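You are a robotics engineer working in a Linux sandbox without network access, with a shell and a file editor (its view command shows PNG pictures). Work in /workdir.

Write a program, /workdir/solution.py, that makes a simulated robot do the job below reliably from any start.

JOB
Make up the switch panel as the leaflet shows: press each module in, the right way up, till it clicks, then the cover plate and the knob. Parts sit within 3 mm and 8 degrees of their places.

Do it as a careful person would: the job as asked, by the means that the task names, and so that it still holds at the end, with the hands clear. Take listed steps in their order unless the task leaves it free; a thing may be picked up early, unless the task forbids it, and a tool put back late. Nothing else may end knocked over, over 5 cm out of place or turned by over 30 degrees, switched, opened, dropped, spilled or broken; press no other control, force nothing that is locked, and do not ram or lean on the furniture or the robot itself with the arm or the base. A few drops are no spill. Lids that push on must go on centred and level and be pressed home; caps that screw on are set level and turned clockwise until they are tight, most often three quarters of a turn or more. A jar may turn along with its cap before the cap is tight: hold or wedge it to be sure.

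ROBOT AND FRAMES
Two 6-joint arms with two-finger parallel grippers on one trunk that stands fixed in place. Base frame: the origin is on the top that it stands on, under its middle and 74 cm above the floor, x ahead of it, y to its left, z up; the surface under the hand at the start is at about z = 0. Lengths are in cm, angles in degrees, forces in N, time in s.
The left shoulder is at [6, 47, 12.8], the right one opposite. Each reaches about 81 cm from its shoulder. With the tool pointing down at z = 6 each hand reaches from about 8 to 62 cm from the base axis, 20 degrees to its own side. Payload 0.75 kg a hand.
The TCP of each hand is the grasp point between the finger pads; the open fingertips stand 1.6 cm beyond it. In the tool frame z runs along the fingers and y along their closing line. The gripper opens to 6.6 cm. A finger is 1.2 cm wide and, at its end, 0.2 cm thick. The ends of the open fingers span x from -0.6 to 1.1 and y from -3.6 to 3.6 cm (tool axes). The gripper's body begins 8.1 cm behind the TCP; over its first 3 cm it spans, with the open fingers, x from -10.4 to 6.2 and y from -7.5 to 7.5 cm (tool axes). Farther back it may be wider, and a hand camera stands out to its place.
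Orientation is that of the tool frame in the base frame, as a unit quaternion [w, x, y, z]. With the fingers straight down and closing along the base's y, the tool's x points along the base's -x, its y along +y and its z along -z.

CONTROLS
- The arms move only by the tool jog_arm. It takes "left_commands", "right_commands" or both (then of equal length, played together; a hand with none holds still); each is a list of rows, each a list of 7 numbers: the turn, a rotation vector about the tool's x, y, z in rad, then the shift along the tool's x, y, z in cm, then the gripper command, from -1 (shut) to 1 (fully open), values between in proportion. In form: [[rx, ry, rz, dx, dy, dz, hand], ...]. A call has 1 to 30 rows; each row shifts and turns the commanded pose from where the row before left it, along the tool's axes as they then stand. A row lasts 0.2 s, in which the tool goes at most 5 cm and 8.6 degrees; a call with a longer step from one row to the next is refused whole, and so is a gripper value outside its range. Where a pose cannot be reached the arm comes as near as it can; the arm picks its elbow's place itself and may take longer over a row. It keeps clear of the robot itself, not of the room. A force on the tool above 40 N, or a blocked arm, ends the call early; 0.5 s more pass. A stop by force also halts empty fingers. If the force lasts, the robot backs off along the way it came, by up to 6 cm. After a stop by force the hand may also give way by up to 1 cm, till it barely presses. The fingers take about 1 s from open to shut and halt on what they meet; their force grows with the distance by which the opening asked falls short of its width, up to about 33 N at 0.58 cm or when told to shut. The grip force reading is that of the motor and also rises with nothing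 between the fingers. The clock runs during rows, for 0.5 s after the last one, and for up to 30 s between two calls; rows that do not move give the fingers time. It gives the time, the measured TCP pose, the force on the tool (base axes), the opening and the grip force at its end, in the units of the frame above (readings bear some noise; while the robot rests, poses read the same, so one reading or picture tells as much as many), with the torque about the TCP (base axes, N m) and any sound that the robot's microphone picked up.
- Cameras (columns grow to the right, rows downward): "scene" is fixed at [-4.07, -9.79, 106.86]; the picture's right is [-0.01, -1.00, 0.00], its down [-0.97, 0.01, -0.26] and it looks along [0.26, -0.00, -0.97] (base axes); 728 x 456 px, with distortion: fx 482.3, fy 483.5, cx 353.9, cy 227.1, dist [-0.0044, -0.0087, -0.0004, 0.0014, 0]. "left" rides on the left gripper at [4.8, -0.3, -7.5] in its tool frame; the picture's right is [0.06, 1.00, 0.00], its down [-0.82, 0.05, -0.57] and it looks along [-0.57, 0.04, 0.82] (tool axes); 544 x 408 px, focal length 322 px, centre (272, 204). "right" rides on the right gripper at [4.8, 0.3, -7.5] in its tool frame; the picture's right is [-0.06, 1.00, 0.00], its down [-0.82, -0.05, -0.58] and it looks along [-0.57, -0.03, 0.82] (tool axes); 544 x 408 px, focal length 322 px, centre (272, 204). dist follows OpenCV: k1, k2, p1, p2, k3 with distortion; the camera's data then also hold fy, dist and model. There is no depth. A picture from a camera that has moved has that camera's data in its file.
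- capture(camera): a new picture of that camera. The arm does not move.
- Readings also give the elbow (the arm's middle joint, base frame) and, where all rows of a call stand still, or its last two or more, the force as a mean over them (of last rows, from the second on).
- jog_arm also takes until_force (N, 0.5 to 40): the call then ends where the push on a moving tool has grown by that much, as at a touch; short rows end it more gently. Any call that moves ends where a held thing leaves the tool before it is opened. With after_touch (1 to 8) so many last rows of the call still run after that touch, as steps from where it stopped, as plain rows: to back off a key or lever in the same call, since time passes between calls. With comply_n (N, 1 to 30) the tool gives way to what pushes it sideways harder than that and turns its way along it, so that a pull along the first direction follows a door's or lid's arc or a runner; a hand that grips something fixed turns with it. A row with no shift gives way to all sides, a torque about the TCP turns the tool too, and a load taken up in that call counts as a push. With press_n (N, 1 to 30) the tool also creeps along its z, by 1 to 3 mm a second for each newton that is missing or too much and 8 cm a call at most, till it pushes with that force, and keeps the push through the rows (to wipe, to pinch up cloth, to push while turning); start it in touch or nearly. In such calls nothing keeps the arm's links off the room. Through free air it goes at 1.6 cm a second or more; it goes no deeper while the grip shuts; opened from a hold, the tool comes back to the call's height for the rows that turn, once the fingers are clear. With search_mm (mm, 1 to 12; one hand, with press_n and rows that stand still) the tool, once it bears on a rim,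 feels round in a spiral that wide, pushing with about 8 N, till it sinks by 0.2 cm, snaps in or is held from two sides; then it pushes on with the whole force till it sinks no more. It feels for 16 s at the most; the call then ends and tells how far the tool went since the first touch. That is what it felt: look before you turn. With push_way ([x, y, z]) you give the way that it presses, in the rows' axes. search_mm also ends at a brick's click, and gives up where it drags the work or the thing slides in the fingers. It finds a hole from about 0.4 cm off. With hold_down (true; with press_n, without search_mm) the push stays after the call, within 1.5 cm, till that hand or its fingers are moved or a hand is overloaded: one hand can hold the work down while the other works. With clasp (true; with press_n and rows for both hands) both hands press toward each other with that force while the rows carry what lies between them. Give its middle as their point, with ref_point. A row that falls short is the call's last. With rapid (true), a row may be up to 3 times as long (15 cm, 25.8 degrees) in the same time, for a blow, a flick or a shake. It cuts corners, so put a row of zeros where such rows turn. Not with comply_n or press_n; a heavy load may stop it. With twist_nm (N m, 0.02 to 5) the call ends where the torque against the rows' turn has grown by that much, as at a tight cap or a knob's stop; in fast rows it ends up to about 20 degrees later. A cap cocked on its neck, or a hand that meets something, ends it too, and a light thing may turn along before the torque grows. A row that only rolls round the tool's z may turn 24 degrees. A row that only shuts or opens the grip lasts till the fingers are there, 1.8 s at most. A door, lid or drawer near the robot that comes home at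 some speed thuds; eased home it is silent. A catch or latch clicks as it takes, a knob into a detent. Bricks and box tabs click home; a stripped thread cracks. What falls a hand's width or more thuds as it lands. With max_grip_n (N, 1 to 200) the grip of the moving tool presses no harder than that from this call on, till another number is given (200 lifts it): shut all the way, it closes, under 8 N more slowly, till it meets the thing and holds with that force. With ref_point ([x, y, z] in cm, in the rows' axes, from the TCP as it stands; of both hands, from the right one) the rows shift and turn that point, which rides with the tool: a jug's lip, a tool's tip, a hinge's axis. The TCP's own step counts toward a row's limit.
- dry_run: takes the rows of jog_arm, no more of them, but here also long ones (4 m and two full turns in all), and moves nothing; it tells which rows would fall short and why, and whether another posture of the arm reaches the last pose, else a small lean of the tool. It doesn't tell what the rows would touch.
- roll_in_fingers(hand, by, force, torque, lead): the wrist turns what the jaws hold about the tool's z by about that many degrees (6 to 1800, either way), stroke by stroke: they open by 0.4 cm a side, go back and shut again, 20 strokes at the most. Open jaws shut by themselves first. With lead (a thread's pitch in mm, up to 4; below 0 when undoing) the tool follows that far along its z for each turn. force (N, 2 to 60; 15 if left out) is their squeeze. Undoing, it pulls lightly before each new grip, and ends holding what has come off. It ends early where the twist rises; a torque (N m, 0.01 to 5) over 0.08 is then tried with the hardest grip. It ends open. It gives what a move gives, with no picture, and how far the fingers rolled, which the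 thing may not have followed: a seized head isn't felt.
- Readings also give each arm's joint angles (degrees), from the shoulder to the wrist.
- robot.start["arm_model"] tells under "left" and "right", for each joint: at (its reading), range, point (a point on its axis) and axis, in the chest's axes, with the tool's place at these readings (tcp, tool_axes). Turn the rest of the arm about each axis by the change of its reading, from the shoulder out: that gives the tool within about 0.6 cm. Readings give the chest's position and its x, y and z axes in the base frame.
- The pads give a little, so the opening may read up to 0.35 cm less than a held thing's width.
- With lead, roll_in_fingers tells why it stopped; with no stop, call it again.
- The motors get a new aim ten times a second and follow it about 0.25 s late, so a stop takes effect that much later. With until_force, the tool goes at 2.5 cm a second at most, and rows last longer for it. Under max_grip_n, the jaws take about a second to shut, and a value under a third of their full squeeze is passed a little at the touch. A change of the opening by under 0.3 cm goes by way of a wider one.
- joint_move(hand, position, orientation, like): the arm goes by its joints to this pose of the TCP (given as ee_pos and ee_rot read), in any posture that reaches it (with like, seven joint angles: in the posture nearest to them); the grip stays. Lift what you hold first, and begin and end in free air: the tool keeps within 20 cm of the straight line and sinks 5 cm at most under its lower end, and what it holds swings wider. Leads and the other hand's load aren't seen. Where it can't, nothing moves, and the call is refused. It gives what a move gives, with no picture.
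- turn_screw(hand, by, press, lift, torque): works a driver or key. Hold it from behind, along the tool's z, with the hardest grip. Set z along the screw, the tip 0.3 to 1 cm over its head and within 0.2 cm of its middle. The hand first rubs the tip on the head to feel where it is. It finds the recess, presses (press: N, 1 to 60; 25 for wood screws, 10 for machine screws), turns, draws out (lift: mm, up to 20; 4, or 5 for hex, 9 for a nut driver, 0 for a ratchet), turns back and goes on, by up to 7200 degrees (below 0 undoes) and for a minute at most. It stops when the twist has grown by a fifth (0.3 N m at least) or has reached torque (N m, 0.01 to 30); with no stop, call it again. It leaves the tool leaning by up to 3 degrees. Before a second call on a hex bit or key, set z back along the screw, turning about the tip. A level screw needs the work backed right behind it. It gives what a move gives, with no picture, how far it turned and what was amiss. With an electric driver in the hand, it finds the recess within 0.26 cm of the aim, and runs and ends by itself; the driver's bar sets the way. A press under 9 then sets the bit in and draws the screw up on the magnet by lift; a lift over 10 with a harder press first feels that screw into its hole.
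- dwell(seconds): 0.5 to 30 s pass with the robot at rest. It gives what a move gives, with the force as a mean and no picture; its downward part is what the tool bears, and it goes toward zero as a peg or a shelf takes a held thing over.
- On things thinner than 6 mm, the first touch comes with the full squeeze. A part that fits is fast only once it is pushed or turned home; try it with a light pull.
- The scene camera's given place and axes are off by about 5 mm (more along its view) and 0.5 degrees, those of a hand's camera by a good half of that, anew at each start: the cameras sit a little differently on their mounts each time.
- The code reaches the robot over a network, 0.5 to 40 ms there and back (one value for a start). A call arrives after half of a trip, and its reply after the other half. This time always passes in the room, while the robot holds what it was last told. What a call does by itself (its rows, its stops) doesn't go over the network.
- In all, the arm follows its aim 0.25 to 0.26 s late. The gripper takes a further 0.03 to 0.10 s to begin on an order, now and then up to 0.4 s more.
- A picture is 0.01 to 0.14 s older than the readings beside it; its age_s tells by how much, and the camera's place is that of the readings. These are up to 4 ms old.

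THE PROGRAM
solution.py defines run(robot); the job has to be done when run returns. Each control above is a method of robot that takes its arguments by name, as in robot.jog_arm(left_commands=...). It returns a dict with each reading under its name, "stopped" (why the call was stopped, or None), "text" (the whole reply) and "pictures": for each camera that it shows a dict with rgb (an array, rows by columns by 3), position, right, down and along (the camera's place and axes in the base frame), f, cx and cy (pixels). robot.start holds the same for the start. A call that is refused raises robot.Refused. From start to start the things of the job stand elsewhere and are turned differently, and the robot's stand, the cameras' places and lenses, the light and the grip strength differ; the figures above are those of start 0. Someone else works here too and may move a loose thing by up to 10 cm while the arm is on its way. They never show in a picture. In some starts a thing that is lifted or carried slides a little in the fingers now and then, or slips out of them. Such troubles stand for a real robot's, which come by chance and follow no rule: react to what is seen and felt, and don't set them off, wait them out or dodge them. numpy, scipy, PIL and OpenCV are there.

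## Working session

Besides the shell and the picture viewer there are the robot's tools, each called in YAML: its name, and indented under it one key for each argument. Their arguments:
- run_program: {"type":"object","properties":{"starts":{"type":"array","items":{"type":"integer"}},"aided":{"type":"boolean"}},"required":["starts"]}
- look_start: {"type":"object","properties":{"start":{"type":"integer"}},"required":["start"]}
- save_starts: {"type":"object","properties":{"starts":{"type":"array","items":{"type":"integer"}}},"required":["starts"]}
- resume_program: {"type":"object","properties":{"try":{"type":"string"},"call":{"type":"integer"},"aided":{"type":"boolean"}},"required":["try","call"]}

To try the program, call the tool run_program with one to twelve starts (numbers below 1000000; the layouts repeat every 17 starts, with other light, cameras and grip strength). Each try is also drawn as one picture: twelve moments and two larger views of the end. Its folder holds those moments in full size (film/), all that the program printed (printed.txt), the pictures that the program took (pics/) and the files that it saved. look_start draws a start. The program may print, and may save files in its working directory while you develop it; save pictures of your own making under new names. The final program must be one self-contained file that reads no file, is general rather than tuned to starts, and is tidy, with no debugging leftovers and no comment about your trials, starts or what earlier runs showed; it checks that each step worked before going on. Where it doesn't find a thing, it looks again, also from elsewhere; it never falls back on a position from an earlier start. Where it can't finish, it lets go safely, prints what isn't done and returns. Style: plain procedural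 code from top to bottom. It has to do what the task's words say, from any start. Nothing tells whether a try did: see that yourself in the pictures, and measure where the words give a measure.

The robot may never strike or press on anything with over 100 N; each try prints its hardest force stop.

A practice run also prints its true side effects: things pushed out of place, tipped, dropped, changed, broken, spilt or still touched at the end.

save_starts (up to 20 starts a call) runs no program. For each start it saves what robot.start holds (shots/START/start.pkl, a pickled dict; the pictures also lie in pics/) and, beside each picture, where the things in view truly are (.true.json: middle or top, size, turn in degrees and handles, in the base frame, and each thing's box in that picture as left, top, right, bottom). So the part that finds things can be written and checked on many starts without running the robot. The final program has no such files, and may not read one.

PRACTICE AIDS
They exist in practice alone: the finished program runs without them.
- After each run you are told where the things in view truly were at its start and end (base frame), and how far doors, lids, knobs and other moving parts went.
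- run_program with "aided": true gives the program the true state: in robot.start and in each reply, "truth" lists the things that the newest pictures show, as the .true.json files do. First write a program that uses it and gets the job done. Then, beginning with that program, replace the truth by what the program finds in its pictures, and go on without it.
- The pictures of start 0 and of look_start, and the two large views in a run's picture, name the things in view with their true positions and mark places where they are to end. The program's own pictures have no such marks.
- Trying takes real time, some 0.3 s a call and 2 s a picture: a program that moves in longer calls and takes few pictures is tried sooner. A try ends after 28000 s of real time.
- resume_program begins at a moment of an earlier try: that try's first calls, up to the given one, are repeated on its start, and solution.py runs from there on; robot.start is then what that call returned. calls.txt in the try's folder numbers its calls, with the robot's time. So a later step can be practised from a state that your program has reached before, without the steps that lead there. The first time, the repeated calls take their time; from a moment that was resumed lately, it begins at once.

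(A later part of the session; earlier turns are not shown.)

```bash
cd /workdir && cat src/a_base.py src/b_parts.py src/d_arm.py && cat dev.py harness.py
```

```text
"""Make up the switch panel: press in the thirteen modules, then the cover plate and the knob.

Lengths are in cm and angles in degrees. A pose is a 4 x 4 matrix. The frame of a part has its origin
under the part's middle, y toward the top of the leaflet and z out of its face.
"""
import itertools
import re

import cv2
import numpy as np
from scipy.optimize import least_squares
from scipy.spatial import ConvexHull
from scipy.spatial.transform import Rotation

# ---------------------------------------------------------------- poses


def pose(turn=(0, 0, 0), shift=(0, 0, 0)):
    """Pose from a rotation vector in degrees and a shift."""
    result = np.eye(4)
    result[:3, :3] = cv2.Rodrigues(np.radians(np.asarray(turn, float)))[0]
    result[:3, 3] = shift
    return result


def moved(x=0.0, y=0.0, z=0.0):
    return pose(shift=(x, y, z))


def turned(x=0.0, y=0.0, z=0.0):
    return pose(turn=(x, y, z))


def inverse(a):
    result = np.eye(4)
    result[:3, :3] = a[:3, :3].T
    result[:3, 3] = -a[:3, :3].T @ a[:3, 3]
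    return result


def carry(a, points):
    return np.asarray(points, float) @ a[:3, :3].T + a[:3, 3]


def six(a):
    """Rotation vector in degrees and shift of a pose."""
    return np.r_[Rotation.from_matrix(a[:3, :3]).as_rotvec(degrees=True), a[:3, 3]]


def gap(a, b):
    """Turn and shift from b to a along the outer axes."""
    return np.r_[six(a @ inverse(b))[:3], a[:3, 3] - b[:3, 3]]


def heading(a):
    return np.degrees(np.arctan2(a[1, 0], a[0, 0]))


def norm(vector):
    return float(np.linalg.norm(vector))


def without(items, item):
    return [other for other in items if other is not item]


# ---------------------------------------------------------------- the parts, as lists of convex solids

PITCH = 2.25
ROW_Y = 3.65
FRAME_TOP = 5.15
FRAME_HALF = (10.08, 7.475)
BODY_HEIGHT = 2.2
FACE_HEIGHT = 3.05
LEAFLET_ROWS = (("plain", "plain", "plain", "plain", "red", "blank", "regulator"),
                ("charger", "amber", "red", "socket", "red", "socket"))
COVER_BARS = ((10.37, 1.32, 0, 0), (10.37, 0.895, 0, 6.875), (10.37, 0.895, 0, -6.875), (0.645, 7.77, 9.725, 0),
              (0.645, 7.77, -9.725, 0))
WIDE = ("socket", "regulator")
SHADE = {"white": 1.0, "grey": 0.7, "knob": 0.55, "ribs": 0.48, "rim": 0.75, "amber": 0.6, "red": 0.4, "slot": 0.4,
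         "dark": 0.3, "black": 0.3, "mark": 0.25, None: 0.5, "rocker": 1.0, "white top": 1.03, "rocker top": 1.06,
         "black top": 0.34, "white box": 1.0, "black box": 0.3, "dark box": 0.45}
SHADE |= {f"{paint} box {axis}": SHADE[paint + " box"] + 0.01 * (axis + 1) for paint in ("white", "black", "dark") for axis in range(3)}
TINT = {"white": (1, 1, 1), "rocker": (1, 1, 1), "knob": (0.72, 0.72, 0.72), "rim": (0.9, 0.9, 0.9), "amber": (0.95, 0.62, 0.22),
        "red": (0.8, 0.25, 0.27), "black": (0.36, 0.36, 0.36), "mark": (0.28, 0.28, 0.28)}


def slab(half_x, half_y, z, x=0.0, y=0.0, slope=0.0):
    corners = np.array([(-1, -1), (1, -1), (1, 1), (-1, 1)]) * (half_x, half_y) + (x, y)
    return np.c_[corners, z + slope * corners[:, 1]]


def disc(radius, z, x=0.0, y=0.0, count=16):
    angles = np.arange(count) * 2 * np.pi / count
    return np.c_[x + radius * np.cos(angles), y + radius * np.sin(angles), np.full(count, z)]


def half_width(kind):
    return PITCH * (1 if kind in WIDE else 0.5)


def module_solids(kind):
    half, top = half_width(kind), FACE_HEIGHT
    body = np.vstack([slab(half - 0.325, 1.6, 0), slab(half - 0.125, 1.8, 0.25), slab(half - 0.125, 1.8, BODY_HEIGHT)])
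    plate = np.vstack([slab(half - 0.09, 2.18, BODY_HEIGHT), slab(half - 0.025, 2.245, BODY_HEIGHT + 0.07),
                       slab(half - 0.025, 2.245, top - 0.07), slab(half - 0.09, 2.18, top)])
    solids = [(body, "dark"), (plate, "black" if kind == "charger" else "white")]
    if kind in ("plain", "red"):
        solids.append((np.vstack([slab(0.89, 1.93, top), slab(0.88, 1.93, top + 0.245, slope=0.081)]), "rocker"))
    if kind == "plain":
        solids.append((slab(0.52, 0.135, top + 0.26, y=-1.52, slope=0.081), "mark"))
    if kind == "red":
        solids.append((np.vstack([slab(0.595, 0.39, top + z, y=-1.305) for z in (0.15, 0.495)]), "red"))
    if kind == "amber":
        solids.append((np.vstack([slab(0.69, 1.27, top), slab(0.64, 1.22, top + 0.4)]), "amber"))
    if kind == "charger":
        for y, half_x, half_y in ((0.97, 0.73, 0.3), (-0.55, 0.48, 0.19)):
            solids += [(slab(half_x, half_y, top, y=y), "rim"), (slab(half_x - 0.12, half_y - 0.11, top, y=y), "mark")]
    if kind == "socket":
        for x, y, radius in ((0, 1.25, 0.42), (-1.07, -0.62, 0.3), (1.07, -0.62, 0.3), (-0.89, -1.37, 0.24),
                             (0.89, -1.37, 0.24)):
            solids.append((disc(radius, top, x, y), "mark"))
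    if kind == "regulator":
        for step, angle in enumerate(np.radians([200, 145, 90, 35, -20])):
            solids.append((disc(0.07 + 0.033 * step, top, 1.8 * np.cos(angle), 1.8 * np.sin(angle), 8), "mark"))
        solids.append((np.vstack([disc(0.3, top), disc(0.3, top + 1.1)]), "knob"))
    return solids


def creased(solids):
    """A part's solids with the tops of plate and rocker set off, as they show from near."""
    result = []
    for points, paint in solids:
        result.append((points, paint))
        if paint in ("white", "black", "rocker"):
            result.append((points[-4:] * (1.01, 1.01, 1), paint + " top"))
    return result


def faceted(kind):
    """A part's solids with their faces set off, as they show on any ground and from any side."""
    if kind == "cover":
        return [(bar, "white") for bar in BODIES[kind]] + [(top, "white top") for top, _ in SOLIDS[kind]]
    return [(points, paint + " box" * (kind != "knob")) for points, paint in SOLIDS[kind][:2]]


def leaflet_slots():
    """Kind and place on the frame's top of each module, in the leaflet's order."""
    slots = []
    for row, y in zip(LEAFLET_ROWS, (ROW_Y, -ROW_Y)):
        x = -4 * PITCH
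        for kind in row:
            slots.append({"kind": kind, "x": x + half_width(kind), "y": y})
            x += 2 * half_width(kind)
    return slots


def seat(slot):
    """Pose on the frame of a module that is home in its slot."""
    return moved(slot["x"], slot["y"], -BODY_HEIGHT)


SOLIDS = {kind: module_solids(kind) for row in LEAFLET_ROWS for kind in row}
SOLIDS["knob"] = [(np.vstack([disc(1.165, z, count=20) for z in (0, 1.45)]), "ribs"), (disc(1.119, 1.6, count=20), "knob")]
SOLIDS["cover"] = [(slab(half_x, half_y, 0.8, x, y), "white") for half_x, half_y, x, y in COVER_BARS]
SOLIDS["frame"] = [(slab(*FRAME_HALF, 0), "grey")] + [
    (slab(half_width(slot["kind"]) - 0.063, 1.868, 0, slot["x"], slot["y"]), "slot") for slot in leaflet_slots()]

BODIES = {kind: [np.vstack([points for points, _ in solids])] for kind, solids in SOLIDS.items()}
BODIES["cover"] = [np.vstack([top, top * (1, 1, 0)]) for top, _ in SOLIDS["cover"]]
FACES = {kind: solids[1:] if solids[0][1] == "dark" else solids for kind, solids in SOLIDS.items()}

# ---------------------------------------------------------------- the arms

JOINT_LOW = np.array([-100, -95, 30, -110, 12, -163])
JOINT_HIGH = np.array([150, 66, 160, 110, 120, 163])
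FRICTION = np.array([0.33, 0.7, 0.5, 0.2, 0.22, 0.45])
SHAKE = np.array([0.6, 1.3, 1.1, 0.5, 0.55, 0.8])
SCATTER = np.array([0.1, 0.15, 0.15, 0.09, 0.15, 0.12])
FULL_OPENING = 6.6
TIP = np.array([0.28, 0, 1.6])


def shoulder(arm):
    return np.array([6, -47 * arm["side"], 12.8])


def links(arm, q):
    """Poses of the upper arm, the forearm and the tool at these joint angles."""
    side = arm["side"]
    upper = pose((0, 0, side * q[0]), shoulder(arm)) @ turned(y=q[1])
    fore = upper @ pose((0, q[2], 0), (6, 0, 30))
    wrist = fore @ pose((0, 0, side * q[3]), (0, 0, 30)) @ turned(y=q[4])
    return upper, fore, wrist @ pose((0, 0, side * q[5]), (0, 0, 20))


def angles(arm, tool):
    """Joint angles, elbow up, that bring the tool to a pose (or each of many), or as near as the arm is long."""
    side, upper, offset = arm["side"], np.hypot(6, 30), np.arctan2(6, 30)
    x, y, z = np.moveaxis(tool[..., :3, 3] - 20 * tool[..., :3, 2] - shoulder(arm), -1, 0)
    bend = np.arccos(np.clip((x * x + y * y + z * z - upper ** 2 - 30 ** 2) / (60 * upper), -1, 1))
    lift = np.arctan2(np.hypot(x, y), z) - np.arctan2(30 * np.sin(bend), upper + 30 * np.cos(bend))
    swing, pitch = np.arctan2(y, x), lift + bend
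    east, north, up = np.moveaxis(tool[..., :3, :3], (-2, -1), (0, 1))
    outward, across = np.cos(swing) * east + np.sin(swing) * north, np.cos(swing) * north - np.sin(swing) * east
    under, along = np.cos(pitch) * outward - np.sin(pitch) * up, np.sin(pitch) * outward + np.cos(pitch) * up
    return np.degrees(np.stack([side * swing, lift - offset, bend + offset, side * np.arctan2(across[2], under[2]),
                                np.arccos(np.clip(along[2], -1, 1)), side * np.arctan2(along[1], -along[0])], -1))


def overrun(q):
    return np.maximum(JOINT_LOW - q, q - JOINT_HIGH)


def in_range(q, margin):
    return np.all(overrun(q) <= -margin, axis=-1)


def can_follow(arm, path, margin):
    """Whether these joint angles go at most a margin beyond their range, or beyond where they already are."""
    return bool(np.all(overrun(np.array(path)) <= np.maximum(0, overrun(arm["q"])) + margin))


def make_arm(robot, hand, sounds):
    """q holds the joint readings, aim their commands, errors the offsets of the joints and of the camera."""
    arm = {"robot": robot, "hand": hand, "side": 1 if hand == "right" else -1, "errors": np.zeros(12), "sightings": [],
           "q": np.array(robot.start["arm_model"][hand]["at"])[[0, 1, 3, 4, 5, 6]], "learned": np.zeros((2, 6)),
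           "opening": FULL_OPENING, "width": robot.start[hand + "_width"], "held": None, "aim_known": False,
           "sounds": sounds}
    arm["aim"] = arm["q"].copy()
    arm["mount"] = inverse(links(arm, arm["q"])[2]) @ given_place(robot.start["pictures"][hand])
    return arm


def true_tool(arm):
    return links(arm, arm["q"] + arm["errors"][:6])[2]


def true_camera(arm, q, errors):
    return links(arm, q + errors[:6])[2] @ arm["mount"] @ pose(errors[6:9], errors[9:])


def listen(sounds, reply):
    sounds += re.findall(r"\w+", reply.get("heard") or "")
    return reply


def command(arm, control, **arguments):
    """Use a control that moves the arm and take its readings. False if it is refused, is stopped or falls short."""
    try:
        reply = listen(arm["sounds"], control(**arguments))
    except arm["robot"].Refused as refusal:
        trace("REFUSED", refusal)
        return False
    w, x, y, z = reply[arm["hand"] + "_ee_rot"]
    tool = pose(Rotation.from_quat([x, y, z, w]).as_rotvec(degrees=True), reply[arm["hand"] + "_ee_pos"])
    arm.update(q=angles(arm, tool), width=reply[arm["hand"] + "_width"])
    return not reply["stopped"] and not any("out of reach" in name for name in reply)


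def row(start, end, opening):
    step = six(inverse(start) @ end)
    return [*np.radians(step[:3]).tolist(), *step[3:].tolist(), 2 * opening / FULL_OPENING - 1]


def send(arm, aims, **options):
    """Command these joint angles one after the other. False if they are out of range or the arm didn't follow."""
    if not can_follow(arm, aims, 4):
        trace("OUT OF RANGE", aims[-1])
        return False
    tools = [links(arm, arm["aim"])[2]]
    for aim in aims:
        whole = six(inverse(tools[-1]) @ links(arm, aim)[2])
        count = int(max(norm(whole[:3]) / 8.4, norm(whole[3:]) / 4.9)) + 1
        tools += [tools[-1] @ pose(whole[:3] * share, whole[3:] * share) for share in np.arange(1, count + 1) / count]
    rows = [row(start, end, arm["opening"]) for start, end in zip(tools, tools[1:])]
    went = all(command(arm, arm["robot"].jog_arm, **{arm["hand"] + "_commands": rows[first:first + 30]}, **options)
               for first in range(0, len(rows), 30))
    if went and (options or max(abs(arm["q"] - aims[-1])) < 6):
        arm["aim"] = np.array(aims[-1])
        return True
    trace("DID NOT FOLLOW", went, arm["q"] - aims[-1])
    arm.update(aim=resting_aim(arm), aim_known=False)
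    return False


def lead(arm, q, way):
    """How far a command has to lie beyond the angles q, against weight and friction, for joints that move this way."""
    upper, fore, tool = links(arm, q)
    centre = carry(tool, (0, 0, -15))
    levers = [np.cross(link[:3, 1], centre - link[:3, 3])[2] for link in (upper, fore)]
    sag = np.array([0, levers[0] / 41, levers[1] / 60, 0, 0, 0])
    return sag + way * FRICTION + (arm["learned"] * [1 - way, 1 + way]).sum(0) / 2


def resting_aim(arm):
    return arm["q"] + lead(arm, arm["q"], np.zeros(6))


def reset_aim(arm):
    """Tell the robot outright where to hold the hand, so that its command is known again."""
    aim = resting_aim(arm)
    tool = links(arm, aim)[2]
    x, y, z, w = Rotation.from_matrix(tool[:3, :3]).as_quat().tolist()
    if command(arm, arm["robot"].joint_move, hand=arm["hand"], position=tool[:3, 3].tolist(), orientation=[w, x, y, z],
               like=np.insert(aim, 2, 0).tolist()):
        arm.update(aim=aim, aim_known=True)


def follow(arm, path, learn=0.0, **options):
    """Lead the tool through these true poses, a row for each. False if the robot stopped on the way."""
    goal, way, aims = arm["q"], np.zeros(6), []
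    for tool in path:
        step = angles(arm, tool) - arm["errors"][:6] - goal
        going = abs(step) > 0.05
        way, goal = np.where(going, np.sign(step), way), goal + step * going
        aims.append(goal + lead(arm, goal, way))
    if not send(arm, aims + aims[-1:], **options):
        return False
    arm["learned"] += learn * np.clip(goal - arm["q"], -0.5, 0.5) * np.stack([way < 0, way > 0])
    return True


def eased(count):
    """Shares of a way for so many rows, slow at the start and slower at the end."""
    time = np.arange(1, count + 1) / count
    speed = np.minimum(np.minimum(time / 0.2, (1.05 - time) / 0.4), 1)
    return np.cumsum(speed) / speed.sum()


def straight(start, goal, speed):
    """Poses along a straight move, about speed cm apart."""
    whole = six(inverse(start) @ goal)
    count = int(1.4 * max(norm(whole[3:]) / speed, norm(whole[:3]) / 5)) + 2
    return [start @ pose(whole[:3] * share, whole[3:] * share) for share in eased(count)]


def glide(arm, goal, speed=1.5, learn=0.3):
    return follow(arm, straight(true_tool(arm), goal, speed), learn)


def swung(arm, tool, rise):
    """A pose after the shoulder alone has raised it."""
    q = angles(arm, tool)
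    q[1] -= np.degrees(rise / norm((tool[:3, 3] - shoulder(arm))[:2]))
    return links(arm, q)[2]


def dip(arm, depth):
    """Lower the tool by the shoulder alone: the other joints stay put, so it strays least to the side."""
    tool = true_tool(arm)
    return follow(arm, [swung(arm, tool, -depth * share) for share in eased(int(3 * abs(depth)) + 3)])


def settle(arm, goal, point, tolerance):
    """Bring a point of the tool to within a tolerance of where the goal pose puts it. False if the robot stopped.

    Joints stick and slip, so only those that help most are moved, each with a fading shake about its new angle.
    """
    def misses(q):
        return gap(links(arm, q + arm["errors"][:6])[2] @ moved(*point), goal @ moved(*point)) / tolerance

    extra = np.zeros(6)
    for _ in range(8):
        q, miss = arm["q"], misses(arm["q"])
        if max(abs(miss)) < 1:
            break
        slopes = np.stack([(misses(q + step) - miss) * 10 for step in np.eye(6) * 0.1], 1)
        options = []
        for used in np.array(list(itertools.product((0, 1), repeat=6))[1:]):
            step = -np.linalg.pinv(slopes * used) @ miss * used
            options.append((norm(miss + slopes @ step) ** 2 + 0.2 * np.sum((slopes * used * SCATTER) ** 2), step))
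        step = min(options, key=lambda option: option[0])[1]
        step *= min(1, 3 / max(abs(step)))
        centre = q + step + lead(arm, q + step, np.zeros(6)) + extra
        if not send(arm, [centre + np.sign(step) * SHAKE * share for share in (1, -0.88, 0.76, -0.64, 0.52, -0.4, 0)]):
            return False
        short = np.clip(q + step - arm["q"], -0.6, 0.6) * (step != 0)
        extra += 0.25 * short
        arm["learned"] += 0.15 * short
    return True


def set_opening(arm, opening):
    arm["opening"] = float(np.clip(opening, 0, FULL_OPENING))
    return send(arm, [arm["aim"]])
import pickle, json, time, sys, glob
for f in sorted(glob.glob('/workdir/src/[a-y]_*.py')): exec(compile(open(f).read(),f,'exec'))
from mos import mosaic
np.set_printoptions(precision=2,suppress=True,linewidth=200)
def show(view,items,sc=2,free=None,im=None):
    if im is None: im=cv2.resize(view['rgb'].astype(np.uint8)[...,::-1],None,fx=sc,fy=sc,interpolation=cv2.INTER_CUBIC)
    for solids,place in items:
        pts=outline(unmasked(view),solids,inverse(view['place'])@place)[0]
        for q in (world_pixels(view,carry(place,pts))+0.5)*sc-0.5: cv2.circle(im,tuple(np.round(q*8).astype(int)),8,(0,255,255),-1,cv2.LINE_AA,3)
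    return im
def trace(*a): print(*[f'{x:.2f}' if isinstance(x,float) else x for x in a])
def load(run):
    return pickle.load(open(glob.glob(f'/workdir/runs/{run:03d}_*')[0]+'/log.pkl','rb')) if isinstance(run,int) else pickle.load(open(f'/workdir/runs/{run}/log.pkl','rb'))
def views(L): return {e['n']:e for e in L if e['tag']=='view'}
def restore(e):
    v=make_view(dict(e['cam'],rgb=cv2.imdecode(e['rgb'],1)),e['cam']['place']); v['free']=cv2.imdecode(e['free'],0).astype(np.float32)/255
    job=pickle.loads(e['job']); job.setdefault('looked',[]); job['arms']=pickle.loads(e['arms']); arm=[a for a in job['arms'] if a['hand']==e['hand']]
    return v,job,(arm[0] if arm else None)
def sheet(L,ns,cols=4,sc=0.9,out='v/a.png'):
    V=views(L); ims=[]
    for n in ns:
        im=cv2.imdecode(V[n]['rgb'],1)[...,::-1]; im=np.ascontiguousarray(cv2.resize(im,(544,408)) if im.shape[1]!=544 else im); cv2.putText(im,str(n),(5,18),0,0.6,(0,0,255),2); ims.append(im)
    mosaic(ims,cols,sc,out)


# ---- practice harness
import pickle as _pickle, time as _time, traceback as _tb
np.set_printoptions(precision=2, suppress=True, linewidth=220)
_LOG, _STATE = [], {"t": 0.0, "n": 0, "limit": 2600}
_KNOWN = ("stopped", "text", "time_s", "pictures", "truth", "chest", "left_", "right_", "left j", "right j")
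def extras(reply):
    return {k: v for k, v in reply.items() if not k.startswith(_KNOWN) or k == "stopped" and v}
def trace(*a):
    line = f"{_STATE['n']:4d} {_STATE['t']:6.1f} " + " ".join(f"{x:.2f}" if isinstance(x, float) else str(x) for x in a)
    open("trace.txt", "a").write(line + "\n")
class _Robot:
    def __init__(self, robot): self._r = robot; self.start = robot.start; self.Refused = robot.Refused
    def __getattr__(self, name):
        def call(**k):
            if _STATE["t"] > _STATE["limit"]: raise RuntimeError("practice limit")
            r = getattr(self._r, name)(**k); _STATE["n"] += 1; _STATE["t"] = r.get("time_s", _STATE["t"])
            if name == "dry_run": trace("dry", r["text"][:150]); return r
            _STATE["last"] = r
            if r.get("stopped"): trace("STOPPED", name, r["stopped"])
            if name != "capture" and extras(r) or r.get("heard") and name == "capture": trace("extra", name, extras(r))
            return r
        return call
_look, _follow, _run, _begin, _above = look, follow, run, begin, look_from_above
def _keep(view, **k):
    job = _STATE.get("job")
    _LOG.append(dict(k, tag="view", n=_STATE["n"], truth=_STATE["last"].get("truth"), rgb=cv2.imencode(".png", view["rgb"].astype(np.uint8))[1], free=cv2.imencode(".png", (view["free"] * 255).astype(np.uint8))[1],
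        cam={key: view[key] for key in ("f", "fy", "cx", "cy", "dist", "place") if key in view},
        job=job and _pickle.dumps({key: v for key, v in job.items() if key not in ("robot", "arms", "looked")}), arms=job and _pickle.dumps([{key: v for key, v in a.items() if key not in ("robot",)} for a in job["arms"]])))
    return view
def look(arm): return _keep(_look(arm), hand=arm["hand"])
def look_from_above(job, *a, **k): _STATE["job"] = job; return _keep(_above(job, *a, **k), hand=None)
def follow(arm, path, learn=0.0, **k):
    q0, learned, known = arm["q"].copy(), arm["learned"].copy(), arm["aim_known"]; ok = _follow(arm, path, learn, **k); h = arm["hand"]
    _LOG.append(dict(tag="move", n=_STATE["n"], hand=h, q0=q0, q=arm["q"].copy(), aim=arm["aim"].copy(), path=[angles(arm, t) - arm["errors"][:6] for t in path], learn=learn, learned=learned, ok=ok, known=known, k=k, held=bool(arm["held"])))
    return ok
def run(robot):
    t = _STATE["t0"] = _time.time(); c = _time.process_time()
    try: _run(_Robot(robot))
    except Exception: print(_tb.format_exc()[-150:]); trace(_tb.format_exc())
    finally:
        _pickle.dump(_LOG, open("log.pkl", "wb")); print(f"wall {_time.time() - t:.0f} cpu {_time.process_time() - c:.0f} sim {_STATE['t']:.0f} calls {_STATE['n']}")
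```

```bash
cd /workdir && sed -n 77,170p runs/037_start228/trace.txt | cut -c1-230
```

```text
 107  208.3 STEP plain
 107  208.3 plan plain 8.20 left [48.46 16.76] 4.50 [  0.   -16.     0.     0.21   0.     2.89] [31.56 -6.99  4.41] 0
 110  219.1 track plain 0.89 [-0.05 -0.03  0.   -0.01  0.01  0.04]
 112  221.8 track plain 0.74 [ 0.02 -0.04  0.01 -0.02  0.01  0.04]
 112  221.8 face plain 0.95
 113  223.8 grasp [-0.09  0.09 -0.06]
 114  225.2 width 4.37 4.50
 116  228.1 held 0.80 0.80 [ 0.14  0.36 -0.09 -0.01  0.03  0.06]
 116  228.1 plan plain 7.12 left held 4.50 [  0.15 -16.36  -0.07   0.3   -0.03   2.92] [31.56 -6.99  4.41] 0
 118  231.3 held 0.84 0.84 [ 0.01  0.13  0.02 -0.    0.    0.02]
 118  231.3 panel 0.92 [-0.01  0.25  0.04  0.04 -0.04 -0.01]
 118  231.3 miss [ 1.66  0.24  0.09 -0.09  1.14  3.76]
 124  241.1 held 0.85 0.85 [0.01 0.26 0.01 0.   0.   0.01]
 124  241.1 panel 0.92 [ 0.04  0.36 -0.05  0.04 -0.02 -0.01]
 124  241.1 miss [ 0.2   0.31 -0.02 -0.04 -0.05  0.06]
 126  244.1 held 0.80 0.80 [-0.01  0.13  0.02  0.    0.    0.02]
 126  244.1 panel 0.93 [ 0.1   0.28 -0.25  0.05 -0.01  0.04]
 126  244.1 lowered [ 0.05 -0.05  1.46  0.08 -0.01  1.46] [-0.67  0.64  0.18]
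 130  250.6 panel 0.94 [ 0.08 -0.02 -0.05  0.04  0.    0.01]
 130  250.6 home 0.14 [-0.02 -0.   -0.03  0.01 -0.    0.  ]
 130  250.6 lies 0.96 [-7.24  0.9  -0.37  0.02 -0.05  1.42]
 135  259.0 press 8 [ 0.09 -0.37 -0.23]
 136  260.9 press 14 [ 0.14 -0.51 -0.34]
 137  262.8 press 20 [ 0.23 -0.79 -0.48]
 138  264.7 press 26 [ 0.42 -1.16 -0.67]
 139  266.7 press 30 [ 0.48 -1.32 -0.85]
 140  268.6 press 30 [ 0.44 -1.32 -1.08]
 145  274.6 panel 0.97 [ 0.08  0.03 -0.1   0.01  0.01  0.01]
 145  274.6 home 0.79 [-0.12  0.17  1.26  0.06 -0.03  0.07]
 147  280.4 cover 0.55 1.00 [ -0.    -0.03 -95.33  35.19 -37.12   1.61]
 147  280.4 parts [('cover', 35.0, -37.0), ('socket', 31.0, 8.0), ('regulator', 39.0, 5.0), ('blank', 30.0, 14.0), ('socket', 38.0, 25.0), ('red', 15.0, -29.0), ('red', 19.0, 14.0), ('red', 23.0, -53.0), ('plain', 29.0, 25.0), ('a
 199  544.2 plan plain 8.21 left [28.89 24.99] 4.50 [  0.   -16.     0.     0.21   0.     2.89] [31.56 -6.99  4.41] 0
 202  577.7 track plain 0.81 [ 0.04 -0.02  0.09 -0.01 -0.02  0.05]
 204  580.3 track plain 0.78 [ 0.02 -0.01 -0.12 -0.04 -0.02  0.01]
 204  580.3 face plain 6.40
 205  582.3 grasp [ 0.02 -0.03  0.09]
 206  583.7 width 4.23 4.50
 208  586.6 held 0.85 0.85 [-0.19  0.24  0.15 -0.01  0.04  0.01]
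 208  586.6 plan plain 8.52 left held 4.50 [ -0.21 -16.24   0.13   0.21  -0.03   2.75] [31.56 -6.99  4.41] 0
 210  592.7 held 0.83 0.85 [ 0.    0.3   0.06  0.02  0.   -0.01]
 210  592.7 panel 0.77 [-0.06  0.31 -0.01  0.07 -0.01  0.03]
 210  592.7 miss [ 1.35  0.3  -0.36 -0.22  0.99  4.09]
 214  598.6 held 0.83 0.83 [-0.03  0.34  0.03  0.02  0.   -0.02]
 214  598.6 panel 0.92 [-0.05  0.4  -0.03  0.05 -0.03 -0.01]
 214  598.6 miss [ 0.18  0.13  0.13 -0.02  0.05  0.02]
 216  601.6 SLID 0.57 0.89 [ 0.    3.27  0.08  0.06 -0.01 -0.09]
 216  601.6 panel 0.92 [-0.03  0.38 -0.01  0.04 -0.02  0.02]
 216  601.6 lowered [0.25 0.13 3.48 0.38 0.12 3.48] [0.26 2.16 0.  ]
 218  604.5 held 0.86 0.90 [ 0.01  0.41  0.03 -0.02 -0.   -0.02]
 218  604.5 panel 0.92 [-0.07  0.44 -0.14  0.03 -0.02  0.01]
 218  604.5 lowered [0.55 0.26 3.47 0.69 0.23 3.47] [ 0.36  2.28 -0.07]
 218  604.5 plan plain 11.94 left held 4.50 [ -0.22 -19.92   0.25   0.23  -0.02   2.66] [  6. -14.   0.] None
 221  609.6 held 0.85 0.88 [-0.06  0.73 -0.01 -0.01 -0.01 -0.03]
 227  621.3 plan plain 5.00 right [  6.05 -13.94] 4.50 [  0.    -0.   180.    -0.28   0.     2.82] [31.56 -6.99  4.41] 0
 231  635.6 track plain 0.74 [-0.03 -0.   -0.01 -0.    0.01  0.01]
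 233  638.2 track plain 0.70 [-0.03  0.04  0.07  0.02 -0.01  0.04]
 233  638.2 face plain 4.75
 236  644.1 grasp [0.02 0.04 0.03]
 237  645.5 width 4.19 4.50
 239  648.4 held 0.80 0.80 [-0.13  0.19 -0.01  0.01 -0.01 -0.  ]
 239  648.4 plan plain 5.13 right held 4.50 [  0.3   -0.2  179.99  -0.19  -0.02   2.79] [31.56 -6.99  4.41] 0
 241  651.5 held 0.83 0.83 [-0.02  0.16  0.   -0.    0.    0.01]
 241  651.5 panel 0.86 [ 0.    0.02  0.06  0.02  0.01 -0.02]
 241  651.5 miss [-1.69  0.83 -0.22 -0.25 -0.41  3.95]
 245  657.4 held 0.81 0.81 [-0.03  0.15  0.02  0.01 -0.   -0.01]
 245  657.4 panel 0.85 [-0.01 -0.11 -0.1   0.03  0.01 -0.02]
 245  657.4 miss [ 0.16  0.05  0.03 -0.03 -0.05 -0.01]
 246  660.4 extra jog_arm {'heard': 'snap'}
 247  660.4 held 0.76 0.78 [ 0.02  0.45 -0.04 -0.03  0.   -0.03]
 247  660.4 panel 0.86 [ 0.01 -0.1  -0.05  0.04 -0.   -0.02]
 247  660.4 lowered [-0.29  0.08  3.33 -0.24  0.04  3.33] [0.6  0.74 0.21]
 249  663.0 held 0.75 0.54 [ 0.03  0.56 -0.01 -0.04  0.   -0.04]
 249  663.0 panel 0.87 [ 0.05 -0.02 -0.07  0.02  0.01 -0.02]
 249  663.0 lowered [-0.44  0.13  3.33 -0.4   0.09  3.33] [0.69 0.59 0.19]
 251  665.7 SLID 0.48 0.79 [-0.03  3.3  -0.09  0.01  0.   -0.08]
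 251  665.7 panel 0.91 [ 0.11 -0.02 -0.06  0.02  0.01 -0.03]
 251  665.7 lowered [-0.43  0.18  3.34 -0.57  0.14  3.33] [ 0.63 -2.21  0.31]
 251  665.7 plan plain 9.05 right held 4.50 [  5.49  -0.25 179.82  -0.17  -0.01   2.73] [31.56 -6.99  4.41] 0
 254  669.5 held 0.81 0.80 [-0.03  0.51 -0.03  0.    0.    0.  ]
 254  669.5 panel 0.91 [ 0.    0.05  0.02  0.01  0.02 -0.02]
 254  669.5 miss [-1.79  1.12 -0.04 -0.24 -0.48  3.97]
 257  673.5 held 0.82 0.82 [-0.02  0.41 -0.03  0.01 -0.   -0.01]
 257  673.5 panel 0.94 [ 0.   -0.15 -0.    0.03  0.01  0.  ]
 257  673.5 miss [ 0.39 -0.17  0.31 -0.07  0.04 -0.1 ]
 259  676.3 held 0.79 0.77 [ 0.09  0.55 -0.03 -0.03 -0.   -0.04]
 259  676.3 panel 0.91 [-0.01 -0.13 -0.02  0.04  0.   -0.  ]
 259  676.3 lowered [-0.3   0.08  3.3  -0.23  0.02  3.3 ] [0.99 1.08 0.41]
 261  679.0 SLID 0.49 0.77 [ 0.07  3.41 -0.05  0.03 -0.   -0.08]
 261  679.0 panel 0.90 [-0.03 -0.21 -0.12  0.03  0.   -0.01]
 261  679.0 lowered [-0.27  0.11  3.31 -0.38  0.05  3.31] [ 0.98 -1.83  0.49]
 263  682.1 held 0.77 0.78 [ 0.09  0.23 -0.05 -0.01 -0.   -0.01]
 263  682.1 panel 0.93 [-0.04 -0.17 -0.19  0.04 -0.04  0.01]
 263  682.1 lowered [-0.46  0.17  3.28 -0.57  0.1   3.28] [ 1.04 -1.96  0.68]
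 263  682.1 plan plain 11.82 right held 4.50 [ 11.19   0.   179.46  -0.14  -0.01   2.65] [  6. -14.   0.] None
```

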